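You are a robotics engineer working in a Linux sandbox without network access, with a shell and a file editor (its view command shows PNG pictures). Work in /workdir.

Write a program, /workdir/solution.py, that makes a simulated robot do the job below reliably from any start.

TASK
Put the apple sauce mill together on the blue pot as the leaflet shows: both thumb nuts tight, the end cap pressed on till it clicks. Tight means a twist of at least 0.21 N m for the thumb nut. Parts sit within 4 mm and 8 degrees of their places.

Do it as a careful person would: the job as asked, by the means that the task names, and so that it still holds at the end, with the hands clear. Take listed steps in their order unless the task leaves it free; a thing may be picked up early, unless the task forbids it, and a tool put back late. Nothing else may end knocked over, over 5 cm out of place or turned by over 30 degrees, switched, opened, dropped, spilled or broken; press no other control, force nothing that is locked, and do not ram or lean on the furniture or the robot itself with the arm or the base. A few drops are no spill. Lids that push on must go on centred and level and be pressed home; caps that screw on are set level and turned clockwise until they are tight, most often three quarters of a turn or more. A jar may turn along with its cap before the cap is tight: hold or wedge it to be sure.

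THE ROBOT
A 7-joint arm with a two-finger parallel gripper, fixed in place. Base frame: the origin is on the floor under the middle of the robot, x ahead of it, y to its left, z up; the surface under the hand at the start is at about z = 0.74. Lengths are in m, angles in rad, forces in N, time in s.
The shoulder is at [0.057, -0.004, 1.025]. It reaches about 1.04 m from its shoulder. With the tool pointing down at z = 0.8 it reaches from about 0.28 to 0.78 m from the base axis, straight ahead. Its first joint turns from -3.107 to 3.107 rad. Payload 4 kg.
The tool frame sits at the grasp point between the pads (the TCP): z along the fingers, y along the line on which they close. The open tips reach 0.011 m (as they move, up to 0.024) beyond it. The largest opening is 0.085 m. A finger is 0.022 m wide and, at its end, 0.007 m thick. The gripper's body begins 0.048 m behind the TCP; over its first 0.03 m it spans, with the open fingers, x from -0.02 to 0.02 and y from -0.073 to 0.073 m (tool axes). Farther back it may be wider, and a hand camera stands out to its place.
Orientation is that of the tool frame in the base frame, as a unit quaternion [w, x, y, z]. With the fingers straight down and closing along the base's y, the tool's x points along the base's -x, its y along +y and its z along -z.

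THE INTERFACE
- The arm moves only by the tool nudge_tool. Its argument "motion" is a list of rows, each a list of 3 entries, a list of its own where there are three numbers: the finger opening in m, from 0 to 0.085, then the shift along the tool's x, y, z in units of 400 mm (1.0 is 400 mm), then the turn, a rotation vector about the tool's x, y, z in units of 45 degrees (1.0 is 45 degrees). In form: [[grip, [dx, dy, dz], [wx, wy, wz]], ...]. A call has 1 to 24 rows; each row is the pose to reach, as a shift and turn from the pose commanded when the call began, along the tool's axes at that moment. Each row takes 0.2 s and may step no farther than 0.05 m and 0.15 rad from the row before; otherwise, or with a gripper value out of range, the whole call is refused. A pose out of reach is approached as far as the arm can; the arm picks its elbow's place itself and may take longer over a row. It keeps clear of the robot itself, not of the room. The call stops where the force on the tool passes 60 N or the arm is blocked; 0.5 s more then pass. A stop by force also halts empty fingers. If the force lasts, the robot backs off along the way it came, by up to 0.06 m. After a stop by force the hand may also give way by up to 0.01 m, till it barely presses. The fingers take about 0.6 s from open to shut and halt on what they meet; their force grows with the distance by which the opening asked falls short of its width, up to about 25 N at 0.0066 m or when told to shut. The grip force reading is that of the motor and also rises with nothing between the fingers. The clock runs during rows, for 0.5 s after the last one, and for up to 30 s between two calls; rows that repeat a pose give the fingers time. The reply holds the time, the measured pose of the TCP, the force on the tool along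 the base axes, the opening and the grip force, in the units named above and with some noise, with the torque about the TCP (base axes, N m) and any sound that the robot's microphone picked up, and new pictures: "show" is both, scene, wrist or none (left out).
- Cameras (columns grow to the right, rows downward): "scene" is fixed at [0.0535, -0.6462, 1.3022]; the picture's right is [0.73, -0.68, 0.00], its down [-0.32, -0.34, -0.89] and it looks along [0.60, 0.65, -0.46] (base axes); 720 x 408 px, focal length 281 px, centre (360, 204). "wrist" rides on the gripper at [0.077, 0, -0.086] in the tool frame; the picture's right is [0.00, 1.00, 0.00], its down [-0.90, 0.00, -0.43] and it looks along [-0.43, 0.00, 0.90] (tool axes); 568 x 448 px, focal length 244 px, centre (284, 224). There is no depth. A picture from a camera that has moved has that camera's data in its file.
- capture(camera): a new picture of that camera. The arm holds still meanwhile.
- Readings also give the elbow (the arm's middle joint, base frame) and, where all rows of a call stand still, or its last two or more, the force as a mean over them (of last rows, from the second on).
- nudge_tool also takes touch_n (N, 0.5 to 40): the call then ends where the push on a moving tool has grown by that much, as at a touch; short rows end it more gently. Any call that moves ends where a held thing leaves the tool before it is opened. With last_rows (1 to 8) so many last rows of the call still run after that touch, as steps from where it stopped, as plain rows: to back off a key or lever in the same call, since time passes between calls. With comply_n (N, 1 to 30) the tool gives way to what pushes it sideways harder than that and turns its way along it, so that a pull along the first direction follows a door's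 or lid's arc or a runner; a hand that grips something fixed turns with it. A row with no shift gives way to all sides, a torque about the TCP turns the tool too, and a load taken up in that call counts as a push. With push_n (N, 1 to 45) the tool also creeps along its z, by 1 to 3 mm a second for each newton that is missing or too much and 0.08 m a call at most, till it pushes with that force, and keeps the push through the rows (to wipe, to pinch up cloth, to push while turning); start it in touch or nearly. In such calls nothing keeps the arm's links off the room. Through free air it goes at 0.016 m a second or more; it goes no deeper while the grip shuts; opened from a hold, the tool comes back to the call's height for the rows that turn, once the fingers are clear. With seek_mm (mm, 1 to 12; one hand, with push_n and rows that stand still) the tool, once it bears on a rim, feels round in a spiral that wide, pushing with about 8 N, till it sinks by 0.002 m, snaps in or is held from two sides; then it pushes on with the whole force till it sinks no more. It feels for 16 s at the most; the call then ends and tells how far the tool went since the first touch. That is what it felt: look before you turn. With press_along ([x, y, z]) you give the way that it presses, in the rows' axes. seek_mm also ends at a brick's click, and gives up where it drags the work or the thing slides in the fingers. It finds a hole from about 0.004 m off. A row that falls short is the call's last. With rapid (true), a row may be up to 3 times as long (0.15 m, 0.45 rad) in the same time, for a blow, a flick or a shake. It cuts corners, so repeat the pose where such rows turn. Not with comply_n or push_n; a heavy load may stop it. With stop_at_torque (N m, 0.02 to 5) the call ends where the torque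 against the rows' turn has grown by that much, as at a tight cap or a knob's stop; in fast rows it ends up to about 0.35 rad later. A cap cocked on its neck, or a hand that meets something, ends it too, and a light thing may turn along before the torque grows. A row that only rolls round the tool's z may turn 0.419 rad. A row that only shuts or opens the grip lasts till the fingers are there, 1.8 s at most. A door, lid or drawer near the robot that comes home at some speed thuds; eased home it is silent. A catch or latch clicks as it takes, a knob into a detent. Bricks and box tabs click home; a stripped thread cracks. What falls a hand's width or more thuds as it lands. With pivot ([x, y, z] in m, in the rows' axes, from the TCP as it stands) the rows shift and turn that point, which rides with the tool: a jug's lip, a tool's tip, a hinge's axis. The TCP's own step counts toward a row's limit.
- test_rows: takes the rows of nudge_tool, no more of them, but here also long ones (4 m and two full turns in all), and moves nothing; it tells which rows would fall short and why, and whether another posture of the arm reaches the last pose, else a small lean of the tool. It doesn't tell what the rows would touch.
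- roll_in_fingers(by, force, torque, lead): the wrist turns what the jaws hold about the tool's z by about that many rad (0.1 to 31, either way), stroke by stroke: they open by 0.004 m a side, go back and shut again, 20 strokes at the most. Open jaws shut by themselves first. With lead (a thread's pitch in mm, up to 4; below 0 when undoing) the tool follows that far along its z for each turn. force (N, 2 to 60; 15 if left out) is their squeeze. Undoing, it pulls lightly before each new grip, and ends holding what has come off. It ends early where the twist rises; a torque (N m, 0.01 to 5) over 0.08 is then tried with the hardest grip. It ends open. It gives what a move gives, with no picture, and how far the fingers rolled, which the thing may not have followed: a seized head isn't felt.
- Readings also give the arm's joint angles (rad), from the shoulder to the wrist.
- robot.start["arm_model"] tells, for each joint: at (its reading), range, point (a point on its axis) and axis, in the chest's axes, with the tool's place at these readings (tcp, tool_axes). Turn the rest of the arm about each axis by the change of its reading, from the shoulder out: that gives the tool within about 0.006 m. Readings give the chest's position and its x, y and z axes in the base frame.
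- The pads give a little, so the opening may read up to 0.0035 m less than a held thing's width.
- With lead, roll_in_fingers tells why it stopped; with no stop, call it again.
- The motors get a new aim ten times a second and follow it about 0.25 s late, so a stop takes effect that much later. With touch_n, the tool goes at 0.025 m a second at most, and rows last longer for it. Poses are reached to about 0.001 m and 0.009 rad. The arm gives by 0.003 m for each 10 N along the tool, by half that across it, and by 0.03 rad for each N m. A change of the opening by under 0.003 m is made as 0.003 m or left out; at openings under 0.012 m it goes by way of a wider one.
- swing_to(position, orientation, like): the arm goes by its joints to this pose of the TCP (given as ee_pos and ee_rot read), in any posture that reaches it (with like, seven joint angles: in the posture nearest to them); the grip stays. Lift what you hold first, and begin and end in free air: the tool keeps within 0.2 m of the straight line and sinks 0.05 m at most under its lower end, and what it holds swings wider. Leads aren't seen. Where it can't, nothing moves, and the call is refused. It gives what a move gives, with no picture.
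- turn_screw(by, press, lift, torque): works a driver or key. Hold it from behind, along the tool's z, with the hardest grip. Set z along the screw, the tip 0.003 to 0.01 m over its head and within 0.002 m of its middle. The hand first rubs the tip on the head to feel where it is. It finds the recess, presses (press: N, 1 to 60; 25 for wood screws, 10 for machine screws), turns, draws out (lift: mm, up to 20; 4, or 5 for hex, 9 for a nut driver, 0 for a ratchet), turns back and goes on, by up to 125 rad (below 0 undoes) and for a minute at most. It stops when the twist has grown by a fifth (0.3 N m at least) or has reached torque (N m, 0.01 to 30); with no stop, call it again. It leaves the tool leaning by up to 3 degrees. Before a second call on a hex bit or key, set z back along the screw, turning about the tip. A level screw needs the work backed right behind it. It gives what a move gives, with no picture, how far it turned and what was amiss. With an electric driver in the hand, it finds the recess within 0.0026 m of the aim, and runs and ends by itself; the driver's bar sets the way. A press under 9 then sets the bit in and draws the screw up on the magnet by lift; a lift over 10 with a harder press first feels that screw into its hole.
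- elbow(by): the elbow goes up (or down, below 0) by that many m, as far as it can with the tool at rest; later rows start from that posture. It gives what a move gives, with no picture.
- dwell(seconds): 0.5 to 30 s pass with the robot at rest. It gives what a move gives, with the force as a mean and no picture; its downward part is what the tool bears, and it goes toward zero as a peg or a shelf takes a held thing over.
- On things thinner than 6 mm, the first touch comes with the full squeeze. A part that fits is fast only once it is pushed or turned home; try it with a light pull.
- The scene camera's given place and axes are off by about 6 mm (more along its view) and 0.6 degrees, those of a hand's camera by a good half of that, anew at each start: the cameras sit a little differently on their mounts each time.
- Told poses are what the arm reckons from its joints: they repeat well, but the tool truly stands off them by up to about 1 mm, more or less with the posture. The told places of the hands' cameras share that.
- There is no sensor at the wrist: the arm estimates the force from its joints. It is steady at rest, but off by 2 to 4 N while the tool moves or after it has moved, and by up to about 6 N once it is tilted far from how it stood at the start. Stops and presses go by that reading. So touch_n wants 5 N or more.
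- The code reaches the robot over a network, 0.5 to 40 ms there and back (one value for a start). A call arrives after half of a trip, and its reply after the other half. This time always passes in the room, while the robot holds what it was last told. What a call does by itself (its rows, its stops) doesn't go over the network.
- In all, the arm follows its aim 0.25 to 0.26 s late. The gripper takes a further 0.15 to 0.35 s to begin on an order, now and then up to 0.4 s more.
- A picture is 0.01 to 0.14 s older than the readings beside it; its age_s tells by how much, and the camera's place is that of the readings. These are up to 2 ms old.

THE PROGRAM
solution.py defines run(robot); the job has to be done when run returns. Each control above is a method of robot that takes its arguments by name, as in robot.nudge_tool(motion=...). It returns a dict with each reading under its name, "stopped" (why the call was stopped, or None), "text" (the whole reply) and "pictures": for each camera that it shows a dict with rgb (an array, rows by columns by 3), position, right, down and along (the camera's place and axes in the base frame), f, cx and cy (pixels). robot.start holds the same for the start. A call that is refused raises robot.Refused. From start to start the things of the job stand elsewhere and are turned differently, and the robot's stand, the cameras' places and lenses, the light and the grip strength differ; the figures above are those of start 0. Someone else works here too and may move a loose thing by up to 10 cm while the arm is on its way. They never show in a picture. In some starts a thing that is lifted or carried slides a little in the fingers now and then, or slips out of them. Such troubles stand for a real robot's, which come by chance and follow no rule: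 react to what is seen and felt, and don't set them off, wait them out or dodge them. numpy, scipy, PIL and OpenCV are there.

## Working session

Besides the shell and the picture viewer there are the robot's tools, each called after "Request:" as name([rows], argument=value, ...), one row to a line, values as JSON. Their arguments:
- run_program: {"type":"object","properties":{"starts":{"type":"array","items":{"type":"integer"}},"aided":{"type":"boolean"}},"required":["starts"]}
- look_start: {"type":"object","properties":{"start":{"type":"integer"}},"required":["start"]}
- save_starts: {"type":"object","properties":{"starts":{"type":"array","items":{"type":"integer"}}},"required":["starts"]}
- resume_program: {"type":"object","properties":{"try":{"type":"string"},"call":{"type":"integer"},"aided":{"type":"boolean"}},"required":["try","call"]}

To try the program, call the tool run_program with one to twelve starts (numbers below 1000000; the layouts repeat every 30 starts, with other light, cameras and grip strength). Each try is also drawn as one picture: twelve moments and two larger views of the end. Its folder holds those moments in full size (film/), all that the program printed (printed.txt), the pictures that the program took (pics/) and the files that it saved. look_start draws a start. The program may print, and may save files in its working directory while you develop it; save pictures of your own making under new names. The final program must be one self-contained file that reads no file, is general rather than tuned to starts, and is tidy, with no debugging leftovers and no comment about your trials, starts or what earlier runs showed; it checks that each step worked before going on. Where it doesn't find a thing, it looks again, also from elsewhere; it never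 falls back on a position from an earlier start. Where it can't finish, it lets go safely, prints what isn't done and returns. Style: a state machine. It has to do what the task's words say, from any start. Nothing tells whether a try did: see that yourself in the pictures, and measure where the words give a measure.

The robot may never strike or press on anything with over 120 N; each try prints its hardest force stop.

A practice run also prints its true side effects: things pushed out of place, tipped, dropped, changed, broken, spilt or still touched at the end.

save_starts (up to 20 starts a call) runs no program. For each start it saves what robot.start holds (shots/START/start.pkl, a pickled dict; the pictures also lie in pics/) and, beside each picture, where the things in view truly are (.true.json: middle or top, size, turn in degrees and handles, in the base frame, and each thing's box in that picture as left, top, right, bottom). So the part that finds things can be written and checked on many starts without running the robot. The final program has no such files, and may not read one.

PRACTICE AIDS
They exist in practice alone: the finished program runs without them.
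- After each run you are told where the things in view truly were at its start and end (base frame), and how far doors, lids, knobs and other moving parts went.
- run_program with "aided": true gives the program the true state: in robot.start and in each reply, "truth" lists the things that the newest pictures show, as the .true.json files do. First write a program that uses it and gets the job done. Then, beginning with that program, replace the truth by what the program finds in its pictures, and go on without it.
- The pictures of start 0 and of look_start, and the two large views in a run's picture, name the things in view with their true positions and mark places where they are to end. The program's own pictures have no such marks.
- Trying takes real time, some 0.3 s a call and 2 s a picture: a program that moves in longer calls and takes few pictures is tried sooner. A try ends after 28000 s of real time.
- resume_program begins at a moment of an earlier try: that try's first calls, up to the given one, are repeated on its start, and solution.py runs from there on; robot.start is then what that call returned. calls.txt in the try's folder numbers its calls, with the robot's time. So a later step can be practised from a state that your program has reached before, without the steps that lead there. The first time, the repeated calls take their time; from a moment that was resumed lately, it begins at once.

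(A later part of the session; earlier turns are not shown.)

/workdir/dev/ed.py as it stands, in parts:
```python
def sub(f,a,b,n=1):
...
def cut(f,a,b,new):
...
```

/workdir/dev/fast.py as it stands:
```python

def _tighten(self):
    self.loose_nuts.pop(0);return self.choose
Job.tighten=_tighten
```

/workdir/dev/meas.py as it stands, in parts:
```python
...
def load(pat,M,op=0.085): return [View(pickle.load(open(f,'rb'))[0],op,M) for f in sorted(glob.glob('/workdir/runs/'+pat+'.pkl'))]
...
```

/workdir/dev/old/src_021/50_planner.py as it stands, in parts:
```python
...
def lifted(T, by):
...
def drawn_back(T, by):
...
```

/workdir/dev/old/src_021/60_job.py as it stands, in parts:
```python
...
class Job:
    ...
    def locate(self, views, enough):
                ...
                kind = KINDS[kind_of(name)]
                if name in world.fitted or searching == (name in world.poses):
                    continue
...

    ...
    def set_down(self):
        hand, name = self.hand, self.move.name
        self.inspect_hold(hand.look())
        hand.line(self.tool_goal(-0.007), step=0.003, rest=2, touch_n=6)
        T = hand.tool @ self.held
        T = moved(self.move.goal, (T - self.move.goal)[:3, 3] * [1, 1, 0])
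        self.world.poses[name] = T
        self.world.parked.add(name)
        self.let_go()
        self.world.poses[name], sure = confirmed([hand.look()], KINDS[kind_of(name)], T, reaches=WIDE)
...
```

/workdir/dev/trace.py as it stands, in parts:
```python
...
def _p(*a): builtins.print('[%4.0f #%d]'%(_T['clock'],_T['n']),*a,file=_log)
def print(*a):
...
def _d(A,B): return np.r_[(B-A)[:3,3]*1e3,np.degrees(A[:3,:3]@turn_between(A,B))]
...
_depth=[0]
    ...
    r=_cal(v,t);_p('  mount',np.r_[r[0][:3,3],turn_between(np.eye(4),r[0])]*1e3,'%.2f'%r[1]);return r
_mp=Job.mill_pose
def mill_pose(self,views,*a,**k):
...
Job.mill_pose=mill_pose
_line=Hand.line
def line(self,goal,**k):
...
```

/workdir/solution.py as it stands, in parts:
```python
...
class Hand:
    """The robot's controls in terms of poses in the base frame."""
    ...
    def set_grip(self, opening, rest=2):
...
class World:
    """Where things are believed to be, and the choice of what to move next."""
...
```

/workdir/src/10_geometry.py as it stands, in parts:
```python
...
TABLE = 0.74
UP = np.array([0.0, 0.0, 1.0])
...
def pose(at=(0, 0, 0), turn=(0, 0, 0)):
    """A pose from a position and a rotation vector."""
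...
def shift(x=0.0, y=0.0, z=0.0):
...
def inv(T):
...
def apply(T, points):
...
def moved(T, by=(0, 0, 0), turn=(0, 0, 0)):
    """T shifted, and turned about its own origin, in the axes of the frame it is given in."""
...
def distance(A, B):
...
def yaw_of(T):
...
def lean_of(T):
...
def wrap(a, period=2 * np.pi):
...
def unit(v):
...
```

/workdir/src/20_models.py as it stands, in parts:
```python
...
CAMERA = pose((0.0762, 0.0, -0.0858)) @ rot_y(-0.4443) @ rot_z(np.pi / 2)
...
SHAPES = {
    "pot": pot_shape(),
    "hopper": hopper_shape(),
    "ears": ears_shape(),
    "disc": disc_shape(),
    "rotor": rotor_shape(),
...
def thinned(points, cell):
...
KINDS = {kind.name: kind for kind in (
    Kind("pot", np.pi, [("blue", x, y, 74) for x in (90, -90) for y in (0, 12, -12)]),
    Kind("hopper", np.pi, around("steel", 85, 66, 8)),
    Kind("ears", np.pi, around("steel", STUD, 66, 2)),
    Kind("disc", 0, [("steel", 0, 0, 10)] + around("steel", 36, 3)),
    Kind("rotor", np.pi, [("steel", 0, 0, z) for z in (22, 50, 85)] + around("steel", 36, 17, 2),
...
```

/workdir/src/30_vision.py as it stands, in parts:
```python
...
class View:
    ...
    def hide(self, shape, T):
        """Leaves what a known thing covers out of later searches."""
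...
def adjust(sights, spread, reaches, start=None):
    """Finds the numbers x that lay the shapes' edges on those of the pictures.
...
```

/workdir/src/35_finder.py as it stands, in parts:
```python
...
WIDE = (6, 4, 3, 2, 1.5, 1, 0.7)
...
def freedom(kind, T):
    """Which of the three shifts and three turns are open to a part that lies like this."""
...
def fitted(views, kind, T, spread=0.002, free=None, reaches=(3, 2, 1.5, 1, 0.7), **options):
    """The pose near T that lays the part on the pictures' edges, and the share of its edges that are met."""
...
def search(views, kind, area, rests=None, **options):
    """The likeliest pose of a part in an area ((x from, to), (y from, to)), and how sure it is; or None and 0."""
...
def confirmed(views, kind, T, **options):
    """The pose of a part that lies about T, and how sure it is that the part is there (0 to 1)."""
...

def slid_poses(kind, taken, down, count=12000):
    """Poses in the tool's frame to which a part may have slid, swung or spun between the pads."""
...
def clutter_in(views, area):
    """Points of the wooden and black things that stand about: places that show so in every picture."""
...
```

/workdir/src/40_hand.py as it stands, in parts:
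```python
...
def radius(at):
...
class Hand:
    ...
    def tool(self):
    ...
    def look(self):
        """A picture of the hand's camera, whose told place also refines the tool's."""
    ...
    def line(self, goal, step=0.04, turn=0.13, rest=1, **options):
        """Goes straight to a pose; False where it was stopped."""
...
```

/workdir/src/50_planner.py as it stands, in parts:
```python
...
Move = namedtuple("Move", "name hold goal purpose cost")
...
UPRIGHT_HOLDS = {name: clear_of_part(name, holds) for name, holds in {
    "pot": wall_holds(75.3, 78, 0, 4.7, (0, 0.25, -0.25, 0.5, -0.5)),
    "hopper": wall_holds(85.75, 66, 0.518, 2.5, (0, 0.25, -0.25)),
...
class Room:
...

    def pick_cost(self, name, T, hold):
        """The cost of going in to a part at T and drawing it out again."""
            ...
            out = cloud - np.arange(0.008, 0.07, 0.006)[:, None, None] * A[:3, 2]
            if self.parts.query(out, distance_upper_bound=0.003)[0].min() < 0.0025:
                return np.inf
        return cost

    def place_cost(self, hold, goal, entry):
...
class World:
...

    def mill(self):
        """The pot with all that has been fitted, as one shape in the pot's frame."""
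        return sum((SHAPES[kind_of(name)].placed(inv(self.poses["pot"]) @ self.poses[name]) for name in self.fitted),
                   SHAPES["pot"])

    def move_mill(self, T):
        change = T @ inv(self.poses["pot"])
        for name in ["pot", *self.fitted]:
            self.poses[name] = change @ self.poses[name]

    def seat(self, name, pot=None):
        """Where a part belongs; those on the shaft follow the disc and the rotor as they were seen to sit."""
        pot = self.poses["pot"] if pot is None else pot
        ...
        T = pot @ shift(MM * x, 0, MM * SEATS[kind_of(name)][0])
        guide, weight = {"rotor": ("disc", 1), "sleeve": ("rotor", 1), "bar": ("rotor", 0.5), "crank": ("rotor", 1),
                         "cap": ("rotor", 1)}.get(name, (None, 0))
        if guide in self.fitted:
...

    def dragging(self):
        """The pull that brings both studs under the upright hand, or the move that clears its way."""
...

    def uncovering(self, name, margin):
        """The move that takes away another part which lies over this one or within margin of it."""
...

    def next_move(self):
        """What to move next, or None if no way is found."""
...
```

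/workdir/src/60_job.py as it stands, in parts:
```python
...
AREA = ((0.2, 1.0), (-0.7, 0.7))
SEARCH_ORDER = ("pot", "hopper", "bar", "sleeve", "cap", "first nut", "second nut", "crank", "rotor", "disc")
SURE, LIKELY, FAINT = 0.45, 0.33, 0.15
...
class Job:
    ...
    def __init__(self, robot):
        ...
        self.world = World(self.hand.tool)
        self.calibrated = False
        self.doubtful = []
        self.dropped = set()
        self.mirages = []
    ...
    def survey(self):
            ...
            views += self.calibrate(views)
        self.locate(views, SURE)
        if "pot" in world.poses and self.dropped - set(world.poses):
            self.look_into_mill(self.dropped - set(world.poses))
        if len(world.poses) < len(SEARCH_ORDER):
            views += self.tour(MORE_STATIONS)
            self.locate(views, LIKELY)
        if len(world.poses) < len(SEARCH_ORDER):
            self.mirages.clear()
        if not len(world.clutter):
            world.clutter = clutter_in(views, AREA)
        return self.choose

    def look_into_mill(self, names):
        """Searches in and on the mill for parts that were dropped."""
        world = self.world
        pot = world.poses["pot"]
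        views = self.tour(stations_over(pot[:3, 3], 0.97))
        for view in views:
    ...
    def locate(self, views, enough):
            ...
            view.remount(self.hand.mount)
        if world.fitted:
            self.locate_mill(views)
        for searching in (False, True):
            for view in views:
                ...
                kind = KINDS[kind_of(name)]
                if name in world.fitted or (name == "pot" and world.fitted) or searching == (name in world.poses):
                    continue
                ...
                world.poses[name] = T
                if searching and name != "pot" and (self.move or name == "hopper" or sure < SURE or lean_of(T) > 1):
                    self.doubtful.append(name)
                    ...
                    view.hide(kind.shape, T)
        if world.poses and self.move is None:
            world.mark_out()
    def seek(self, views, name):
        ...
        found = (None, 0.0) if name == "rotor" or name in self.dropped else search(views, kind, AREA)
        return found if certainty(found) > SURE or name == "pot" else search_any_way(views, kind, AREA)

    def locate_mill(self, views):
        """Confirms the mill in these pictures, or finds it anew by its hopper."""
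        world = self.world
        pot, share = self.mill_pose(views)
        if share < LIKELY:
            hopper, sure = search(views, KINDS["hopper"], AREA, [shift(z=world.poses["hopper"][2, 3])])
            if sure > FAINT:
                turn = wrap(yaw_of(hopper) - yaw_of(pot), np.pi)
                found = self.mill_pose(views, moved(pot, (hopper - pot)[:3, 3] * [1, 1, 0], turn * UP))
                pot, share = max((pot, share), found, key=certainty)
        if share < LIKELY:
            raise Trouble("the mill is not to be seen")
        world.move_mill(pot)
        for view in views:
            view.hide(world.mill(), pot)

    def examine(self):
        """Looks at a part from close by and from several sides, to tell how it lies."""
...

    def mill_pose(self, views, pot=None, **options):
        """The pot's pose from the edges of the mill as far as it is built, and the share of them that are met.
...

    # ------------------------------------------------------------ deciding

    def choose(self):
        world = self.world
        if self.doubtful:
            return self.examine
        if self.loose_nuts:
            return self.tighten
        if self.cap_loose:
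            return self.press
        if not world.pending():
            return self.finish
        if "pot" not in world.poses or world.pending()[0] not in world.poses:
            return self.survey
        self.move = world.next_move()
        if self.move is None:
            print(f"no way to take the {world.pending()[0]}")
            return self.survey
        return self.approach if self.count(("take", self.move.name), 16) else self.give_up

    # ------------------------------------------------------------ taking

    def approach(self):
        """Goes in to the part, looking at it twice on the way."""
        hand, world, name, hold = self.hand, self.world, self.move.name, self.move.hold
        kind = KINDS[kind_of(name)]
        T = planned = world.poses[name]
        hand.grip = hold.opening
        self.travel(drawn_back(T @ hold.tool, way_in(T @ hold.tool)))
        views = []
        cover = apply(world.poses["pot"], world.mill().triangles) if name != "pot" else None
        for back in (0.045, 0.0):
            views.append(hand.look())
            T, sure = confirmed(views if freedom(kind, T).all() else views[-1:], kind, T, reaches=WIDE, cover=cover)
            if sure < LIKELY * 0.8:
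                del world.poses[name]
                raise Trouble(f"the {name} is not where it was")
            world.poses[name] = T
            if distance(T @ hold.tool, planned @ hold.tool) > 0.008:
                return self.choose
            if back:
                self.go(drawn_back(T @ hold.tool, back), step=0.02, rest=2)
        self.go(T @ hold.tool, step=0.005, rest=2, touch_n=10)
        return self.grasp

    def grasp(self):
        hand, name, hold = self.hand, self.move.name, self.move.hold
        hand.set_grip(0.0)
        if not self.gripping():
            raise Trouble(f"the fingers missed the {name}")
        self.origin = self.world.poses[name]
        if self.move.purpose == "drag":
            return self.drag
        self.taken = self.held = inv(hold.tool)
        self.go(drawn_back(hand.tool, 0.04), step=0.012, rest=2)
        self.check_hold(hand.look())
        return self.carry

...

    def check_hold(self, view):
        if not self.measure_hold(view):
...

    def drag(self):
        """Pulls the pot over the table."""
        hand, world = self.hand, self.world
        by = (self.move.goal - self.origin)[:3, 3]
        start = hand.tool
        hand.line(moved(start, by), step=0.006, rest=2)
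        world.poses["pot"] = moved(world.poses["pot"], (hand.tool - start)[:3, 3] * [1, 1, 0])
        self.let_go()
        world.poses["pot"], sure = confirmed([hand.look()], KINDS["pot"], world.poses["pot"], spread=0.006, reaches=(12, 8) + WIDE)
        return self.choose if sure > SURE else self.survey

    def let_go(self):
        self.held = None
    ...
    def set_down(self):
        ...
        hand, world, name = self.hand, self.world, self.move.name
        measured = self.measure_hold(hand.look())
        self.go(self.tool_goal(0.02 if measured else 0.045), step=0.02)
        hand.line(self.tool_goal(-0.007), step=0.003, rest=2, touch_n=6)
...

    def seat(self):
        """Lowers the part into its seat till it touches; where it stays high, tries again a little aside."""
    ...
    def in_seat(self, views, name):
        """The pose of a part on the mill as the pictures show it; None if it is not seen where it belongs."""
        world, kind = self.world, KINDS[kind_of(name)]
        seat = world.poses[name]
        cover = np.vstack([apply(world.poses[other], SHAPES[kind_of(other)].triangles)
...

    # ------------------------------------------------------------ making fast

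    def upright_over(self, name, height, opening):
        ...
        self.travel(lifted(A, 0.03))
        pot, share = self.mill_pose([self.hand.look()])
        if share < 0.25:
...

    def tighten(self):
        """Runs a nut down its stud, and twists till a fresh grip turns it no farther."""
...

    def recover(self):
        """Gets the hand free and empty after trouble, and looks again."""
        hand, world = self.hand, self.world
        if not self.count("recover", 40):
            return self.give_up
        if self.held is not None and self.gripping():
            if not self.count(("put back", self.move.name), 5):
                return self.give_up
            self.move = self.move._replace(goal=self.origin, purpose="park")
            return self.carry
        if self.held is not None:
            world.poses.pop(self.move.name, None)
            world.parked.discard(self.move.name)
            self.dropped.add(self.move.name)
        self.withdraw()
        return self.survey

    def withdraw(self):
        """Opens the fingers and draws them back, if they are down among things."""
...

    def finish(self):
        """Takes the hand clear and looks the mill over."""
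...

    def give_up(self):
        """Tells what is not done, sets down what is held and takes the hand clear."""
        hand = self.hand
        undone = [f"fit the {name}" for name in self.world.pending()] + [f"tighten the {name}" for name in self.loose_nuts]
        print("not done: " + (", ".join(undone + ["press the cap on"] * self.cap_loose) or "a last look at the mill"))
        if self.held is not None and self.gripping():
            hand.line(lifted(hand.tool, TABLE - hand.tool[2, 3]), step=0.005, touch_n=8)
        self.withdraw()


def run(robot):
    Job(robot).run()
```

```bash
cd /workdir && cat dev/ed.py && cp -r src dev/old/src_025 && cat > /tmp/e.py <<'EOF'
exec(open('/workdir/dev/ed.py').read())
P='50_planner.py';J='60_job.py';F='35_finder.py'
sub(P,'''        change = T @ inv(self.poses["pot"])
        for name in ["pot", *self.fitted]:
            self.poses[name] = change @ self.poses[name]
''','''        change = T @ inv(self.poses["pot"])
        self.poses.update({name: change @ self.poses[name] for name in self.fitted}, pot=T)
''')
sub(P,'''    def mill(self):
        """The pot with all that has been fitted, as one shape in the pot's frame."""
        return sum((SHAPES[kind_of(name)].placed(inv(self.poses["pot"]) @ self.poses[name]) for name in self.fitted),
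                   SHAPES["pot"])
''','''    def mill(self, without=None):
        """The pot with all that has been fitted, as one shape in the pot's frame."""
        to_pot = inv(self.poses["pot"])
        return sum((SHAPES[kind_of(name)].placed(to_pot @ self.poses[name]) for name in self.fitted if name != without),
                   SHAPES["pot"])
''')
sub(P,'''"bar": ("rotor", 0.5), "crank": ("rotor", 1),
                         "cap": ("rotor", 1)}''','''"bar": ("rotor", 0.4), "crank": ("bar", 1),
                         "cap": ("bar", 1)}''')
sub(P,'''those on the shaft follow the disc and the rotor as they were seen to sit.''','''those on the shaft follow what centres it, as that was seen to sit.''')
sub(P,'''    def pick_cost(self, name, T, hold):''','''    def hidden(self, tool, points):
        """The share of these points that the parts hide from the hand's camera."""
        eye = (tool @ CAMERA)[:3, 3]
        sight = points + np.linspace(0.08, 1, 50)[:, None, None] * (eye - points)
        return np.mean(self.parts.query(sight, distance_upper_bound=0.003)[0].min(axis=0) < 1)

    def pick_cost(self, name, T, hold):''')
sub(P,'''            if self.parts.query(out, distance_upper_bound=0.003)[0].min() < 0.0025:
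                return np.inf
''','''            if self.parts.query(out, distance_upper_bound=0.003)[0].min() < 0.0025:
                return np.inf
            cost += 2 * sum(self.hidden(drawn_back(A, s), apply(T, KINDS[name].spots)) for s in (0.045, way_in(A)))
''')
cut(P,'''    def dragging(self):''','''    def uncovering(self''','''    def dragging(self, away_from=None):
        """The pull that brings both studs under the upright hand, and the mill well away from a point if one is given.

        Where a part lies in the way, the move that parks it instead.
        """
        def far_enough(P):
            before, after = (np.linalg.norm(T[:2, 3] - away_from[:2]) for T in (pot, P)) if away_from is not None else (0, 1)
            return after > before + 0.05 and self.pot_in_reach(P, -0.005) and radius(P[:3, 3]) > 0.45

        pot, gripped = self.poses["pot"], "hopper" if self.fitted else "pot"
        room, alone = self.room([gripped]), self.room(list(self.poses))
        outline = thinned(np.vstack([self.cloud(name) for name in {"pot", gripped}]), 0.008)
        options = []
        for hold in UPRIGHT_HOLDS[gripped]:
            hold = hold._replace(tool=inv(pot) @ self.poses[gripped] @ hold.tool)
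            way = unit((pot @ hold.tool - pot)[:3, 3] * [1, 1, 0])
            length = next((s for s in np.arange(0.01, 0.2, 0.005) if far_enough(moved(pot, s * way))), None)
            if length is None:
                continue
            goal = moved(pot, length * way)
            swept = np.vstack([outline + s * way for s in np.linspace(0, length + 0.005, 12)[1:]])
            blockers = self.in_the_way(swept, 0.01)
            cost = room.pick_cost("pot", pot, hold) + alone.place_cost(hold, goal, 0) + 25 * length + 2 * len(blockers)
            cost += 0.05 * np.sum(room.clutter.query(swept, distance_upper_bound=0.006)[0] < 1)
            options.append((Move("pot", hold, goal, "drag", cost), blockers, swept))
        for move, blockers, swept in sorted(options, key=lambda option: option[0].cost)[:10]:
            if np.isfinite(move.cost):
                move = self.parking(blockers[0], self.room(blockers[:1]), [swept]) if blockers else move
                if move:
                    return move
        return None

''')
cut(P,'''    def next_move(self):''',None,'''    def out_of_reach(self):
        return not self.pot_in_reach(self.poses["pot"], 0.008 if self.fitted else 0.004)

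    def making_room(self, name):
        """A move that frees a part which the hand cannot get at: of another part, or of the mill."""
        at = self.poses[name][:3, 3]
        beside_mill = np.linalg.norm((at - self.poses["pot"][:3, 3])[:2]) < 0.3
        return self.uncovering(name, 0.04) or (self.dragging(at) if beside_mill else None)

    def next_move(self):
        """What to move next, or None if no way is found."""
        if self.out_of_reach():
            return self.dragging()
        name, pot = self.pending()[0], self.poses["pot"]
        for later in STEPS[1:] if not self.fitted else ():
            if later in self.poses and later not in self.parked and lean_of(self.poses[later]) < 1:
                if not self.fitting(later, self.room(STEPS, self.finished_mill(pot, later))):
                    move = self.parking(later, self.room([later]))
                    if move:
                        return move
        move = self.uncovering(name, 0.004) if lean_of(self.poses[name]) < 0.1 else None
        if move:
            return move
        direct = self.fitting(name, self.room([name])) if lean_of(self.poses[name]) < 1 else None
        if direct and (direct.cost < 3 or name in self.parked or name == "hopper"):
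            return direct
        return self.parking(name, self.room([name])) or direct or self.making_room(name)
''')
sub(F,'''def slid_poses(kind''','''def standing(views, shape, T, **options):
    """The pose near T of a thing that stands on the table, and the share of its edges that are met.

    One picture tells little of its turn, so it counts as turned only where that fits clearly better.
    """
    def fit(spread, reaches):
        def sights(x):
            return [(view, shape, inv(view.camera) @ moved(T, x[:3], x[3] * UP), options) for view in views]

        x, share, _ = adjust(sights, spread, reaches)
        return moved(T, (*x[:2], 0), x[3] * UP), share

    steady, free = fit((0.0008, 0.0008, 0.001, 1e-5), WIDE[2:]), fit((0.004, 0.004, 0.001, 0.04), (9,) + WIDE)
    return free if free[1] > steady[1] + (0.05 if len(views) == 1 else 0) else steady


def seated(views, base, B, kind, T):
    """The pose near T of a part on a base shape that stands at B, and the share of the part's edges that are met."""
    over_part, over_base = ({"cover": apply(P, shape.triangles)} for shape, P in ((base, B), (kind.shape, T)))

    def placed(x):
        return moved(T, (*x[3:5], 0), x[5] * UP)

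    def sights(x):
        return [(view, shape, inv(view.camera) @ moved(P, x[:3]), options) for view in views
                for shape, P, options in ((base, B, over_base), (kind.shape, placed(x), over_part))]

    x = adjust(sights, (0.0008, 0.0008, 0.001, 0.0015, 0.0015, 0.0015 / kind.size if kind.period else 1e-5), WIDE)[0]
    return placed(x), fitted(views, kind, moved(placed(x), x[:3]), 0.0002, (1, 1, 0, 0, 0, 0), (0.7,), **over_part)[1]


def slid_poses(kind''')
# ---- job
sub(J,'SEARCH_ORDER = ("pot", "hopper",','SEARCH_ORDER = ("hopper",')
sub(J,'''        self.calibrated = False
        self.doubtful''','''        self.calibrated = False
        self.surveyed = False
        self.doubtful''')
cut(J,'''        self.locate(views, SURE)''','''    def look_into_mill''','''        self.locate(views, SURE)
        if self.dropped & self.missing():
            self.look_into_mill(self.dropped & self.missing())
        if self.missing():
            views += self.tour(MORE_STATIONS)
            self.locate(views, LIKELY)
        if self.missing():
            self.mirages.clear()
        if not len(world.clutter):
            world.clutter = clutter_in(views, AREA)
        self.surveyed = True
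        return self.choose

    def missing(self):
        return set(STEPS) - set(self.world.poses)

''')
sub(J,'''        if world.fitted:
            self.locate_mill(views)
''','''        self.locate_mill(views)
''')
sub(J,'''if name in world.fitted or (name == "pot" and world.fitted) or searching''','''if name in world.fitted or searching''')
sub(J,'''if searching and name != "pot" and (self.move''','''if searching and (self.move''')
sub(J,'''        if world.poses and self.move is None:''','''        if self.move is None:''')
sub(J,''' > SURE or name == "pot" else''',''' > SURE else''')
cut(J,'''    def locate_mill(self''','''    def examine(self''','''    def locate_mill(self, views):
        """Finds the mill in these pictures: where it was, or wherever its widest part shows."""
        world = self.world
        pot, shape, widest = world.poses["pot"], world.mill(), "hopper" if world.fitted else "pot"
        guesses = [pot]
        T, sure = search(views, KINDS[widest], AREA, [shift(z=world.poses[widest][2, 3])])
        if sure > FAINT:
            guesses.append(moved(pot, (T - pot)[:3, 3] * [1, 1, 0], wrap(yaw_of(T) - yaw_of(pot), np.pi) * UP))
        pot, share = max((standing(views, shape, guess) for guess in guesses), key=certainty)
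        if share < LIKELY:
            raise Trouble("the mill is not to be seen")
        world.move_mill(pot)
        for view in views:
            view.hide(shape, pot)

''')
cut(J,'''    def mill_pose(self''','''    # ------------------------------------------------------------ deciding''','''    def follow_mill(self, view, **options):
        """Measures the mill in a picture from close by; gives the change of its pose."""
        world = self.world
        pot, share = standing([view], world.mill(), world.poses["pot"], **options)
        if share < 0.25:
            raise Trouble("the mill is not where it was")
        change = pot @ inv(world.poses["pot"])
        world.move_mill(pot)
        return change

''')
cut(J,'''    def choose(self''','''    # ------------------------------------------------------------ taking''','''    def choose(self):
        world = self.world
        if self.doubtful:
            return self.examine
        if not self.surveyed:
            return self.survey
        if not world.out_of_reach() and (self.loose_nuts or self.cap_loose):
            return self.tighten if self.loose_nuts else self.press
        if not world.pending() and not self.cap_loose:
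            return self.finish
        if self.missing() & set(world.pending()[:1]):
            return self.survey
        self.move = world.next_move()
        if self.move is None:
            print("no move is open")
            return self.survey
        return self.approach if self.count(("take", self.move.name), 16) else self.give_up

''')
cut(J,'''        hand, world, name, hold = self.hand, self.world, self.move.name, self.move.hold
        kind = KINDS[kind_of(name)]
        T = planned''','''    def grasp(self''','''        hand, world, name, hold = self.hand, self.world, self.move.name, self.move.hold
        A = planned = world.poses[name] @ hold.tool
        hand.grip = hold.opening
        self.travel(drawn_back(A, way_in(A)))
        views = []
        for back in (0.045, 0.0):
            views.append(hand.look())
            if name == "pot":
                self.follow_mill(views[-1])
            else:
                self.follow_part(name, views)
            A = world.poses[name] @ hold.tool
            if distance(A, planned) > 0.008:
                return self.choose
            if back:
                self.go(drawn_back(A, back), step=0.02, rest=2)
        self.go(A, step=0.005, rest=2, touch_n=10)
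        return self.grasp

    def follow_part(self, name, views):
        """Measures a loose part in the pictures taken on the way in, unless other things hide it."""
        world, kind = self.world, KINDS[kind_of(name)]
        T = world.poses[name]
        if world.room([name]).hidden(self.hand.tool, apply(T, kind.spots)) > 0.5:
            return
        cover = apply(world.poses["pot"], world.mill().triangles)
        T, sure = confirmed(views if freedom(kind, T).all() else views[-1:], kind, T, reaches=WIDE, cover=cover)
        if sure < LIKELY * 0.8:
            del world.poses[name]
            raise Trouble(f"the {name} is not where it was")
        world.poses[name] = T

''')
sub(J,'''        self.check_hold(hand.look())
        return self.carry''','''        self.measure_hold(hand.look())
        return self.carry''')
cut(J,'''    def check_hold(self''','''    def let_go(self''','''    def drag(self):
        """Pulls the mill over the table and measures where it has come to stand."""
        hand, world = self.hand, self.world
        start = hand.tool
        hand.line(moved(start, (self.move.goal - self.origin)[:3, 3]), step=0.006, rest=2)
        world.move_mill(moved(self.origin, (hand.tool - start)[:3, 3] * [1, 1, 0]))
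        self.let_go()
        self.locate_mill(self.tour(stations_over(world.poses["pot"][:3, 3], 0.97 if world.fitted else 0.94)))
        return self.choose

''')
cut(J,'''        hand, world = self.hand, self.world
        view = hand.look()
        self.check_hold(view)''','''    def seat(self''','''        hand, name = self.hand, self.move.name
        view = hand.look()
        if not self.measure_hold(view):
            raise Trouble(f"the {name} does not sit in the fingers as it should")
        cover = apply(hand.tool @ self.held, SHAPES[kind_of(name)].triangles)
        self.move = self.move._replace(goal=self.follow_mill(view, cover=cover) @ self.move.goal)

''')
cut(J,'''        world, kind = self.world, KINDS[kind_of(name)]
        seat = world.poses[name]''','''    # ------------------------------------------------------------ making fast''','''        if not views:
            return None
        world, seat = self.world, self.world.poses[name]
        T, share = seated(views, world.mill(name), world.poses["pot"], KINDS[kind_of(name)], seat)
        return T if share > 0.3 and distance(T, seat) < 0.004 else None

''')
cut(J,'''        pot, share = self.mill_pose([self.hand.look()])''','''    def tighten(self''','''        return self.follow_mill(self.hand.look()) @ A

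''')
cut(J,'''    def recover(self''','''    def withdraw(self''','''    def recover(self):
        """Gets the hand free and empty after trouble, and looks again."""
        hand, world = self.hand, self.world
        self.surveyed = False
        if self.held is not None:
            name = self.move.name
            if self.gripping() and self.count(("put back", name, self.tries["take", name]), 2):
                self.move = self.move._replace(goal=self.origin, purpose="park")
                return self.carry
            if self.gripping():
                hand.line(lifted(hand.tool, TABLE - hand.tool[2, 3]), step=0.005, touch_n=8)
            world.poses.pop(name, None)
            world.parked.discard(name)
            self.dropped.add(name)
        self.withdraw()
        return self.survey if self.count("recover", 40) else self.give_up

''')
cut(J,'''    def give_up(self''','''def run(robot''','''    def give_up(self):
        """Tells what is not done and takes the empty hand clear."""
        undone = [f"fit the {name}" for name in self.world.pending()] + [f"tighten the {name}" for name in self.loose_nuts]
        print("not done: " + (", ".join(undone + ["press the cap on"] * self.cap_loose) or "a last look at the mill"))
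        self.withdraw()


''')
EOF
python /tmp/e.py
```

```text
def sub(f,a,b,n=1):
    f='/workdir/src/'+f if '/' not in f else f
    s=open(f).read();assert s.count(a)>=1,(f,a[:60]);open(f,'w').write(s.replace(a,b) if n==0 else s.replace(a,b,n))
def cut(f,a,b,new):
    f='/workdir/src/'+f if '/' not in f else f
    s=open(f).read();i=s.index(a);j=s.index(b,i+1) if b else len(s);open(f,'w').write(s[:i]+new+s[j:])
```

```bash
cd /workdir && cat > /tmp/e.py <<'EOF'
exec(open('/workdir/dev/ed.py').read())
J='60_job.py'
cut(J,'''    def recover(self''','''    def finish(self''','''    def recover(self):
        """Gets the hand free and empty after trouble, and looks again."""
        if not self.count("recover", 40):
            return self.give_up
        self.surveyed = False
        if self.held is not None:
            name = self.move.name
            if self.gripping() and self.count(("put back", name, self.tries["take", name]), 2):
                self.move = self.move._replace(goal=self.origin, purpose="park")
                return self.carry
            self.world.poses.pop(name, None)
            self.world.parked.discard(name)
            self.dropped.add(name)
        self.withdraw()
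        return self.survey

    def withdraw(self):
        """Lowers what is held till it touches; opens the fingers and draws them back, if they are down among things."""
        hand = self.hand
        if self.held is not None and self.gripping():
            hand.line(lifted(hand.tool, TABLE - hand.tool[2, 3]), step=0.005, touch_n=8)
        self.held = None
        if hand.tool[2, 3] < TABLE + 0.24:
            hand.set_grip(max(hand.grip, min(hand.width + 0.016, 0.085)))
            hand.line(drawn_back(hand.tool, 0.07), step=0.01)

''')
T='/workdir/dev/trace.py'
cut(T,'_mp=Job.mill_pose','_line=Hand.line','''_st=standing
def standing(views,shape,T,**k):
    r=_st(views,shape,T,**k);_p('  mill v',views[-1].id,_d(T,r[0])[[0,1,5]],'share %.2f'%r[1]);return r
_se=seated
def seated(views,base,B,kind,T):
    _depth[0]+=1;r=_se(views,base,B,kind,T);_depth[0]-=1
    _p('  seated',kind.name,'v',views[-1].id,_d(T,r[0])[[0,1,5]],'rel',apply(inv(B),r[0][:3,3])[:2]*1e3,'share %.2f'%r[1]);return r
''')
EOF
python /tmp/e.py && dev/build.sh dev/trace.py dev/fast.py && python -c "
import solution" ; rm -f log.txt; export OMP_NUM_THREADS=1; cat > /tmp/t.py <<'EOF'
exec(open('/workdir/dev/lib.py').read())
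w=World(np.eye(4));w.__dict__.update(pickle.load(open('/workdir/runs/025_start4/world074.pk','rb')))
for i in range(4):
    t=time.time();m=w.next_move();print(m and (m.name,m.purpose,m.cost,m.goal[:3,3],np.degrees(m.hold.pitch)),time.time()-t)
    if m.purpose=='drag': w.move_mill(m.goal)
    else: w.poses[m.name]=m.goal;w.parked.add(m.name)
    if m.purpose=='fit': break
EOF
python /tmp/t.py; python dev/p1.py '[22,2,3,14]'
```

```text
2075 solution.py
('pot', 'drag', np.float64(1.703459822332904), array([0.66, 0.16, 0.74]), np.float64(0.0)) 1.4078242778778076
('first nut', 'fit', np.float64(0.31808382886157127), array([0.67, 0.05, 0.88]), np.float64(16.0)) 0.151902437210083
load 1.5 {'pot': 136, 'hopper': 124, 'disc': 312, 'rotor': 624, 'sleeve': 312, 'bar': 124, 'nut': 312, 'crank': 336, 'cap': 312}
22 DRAG pot  40mm p0 c1.5; rotor  p-32 c1.4; first nut  p24 c0.5; crank  p-24 c1.1 9s
2 DRAG pot  40mm p0 c1.3; PARK rotor  p24 c1.3 12s
3 rotor  p24 c0.6 7s
14 DRAG pot  35mm p0 c1.5; PARK crank  p16 c4.7; PARK rotor  p8 c0.9 15s
```

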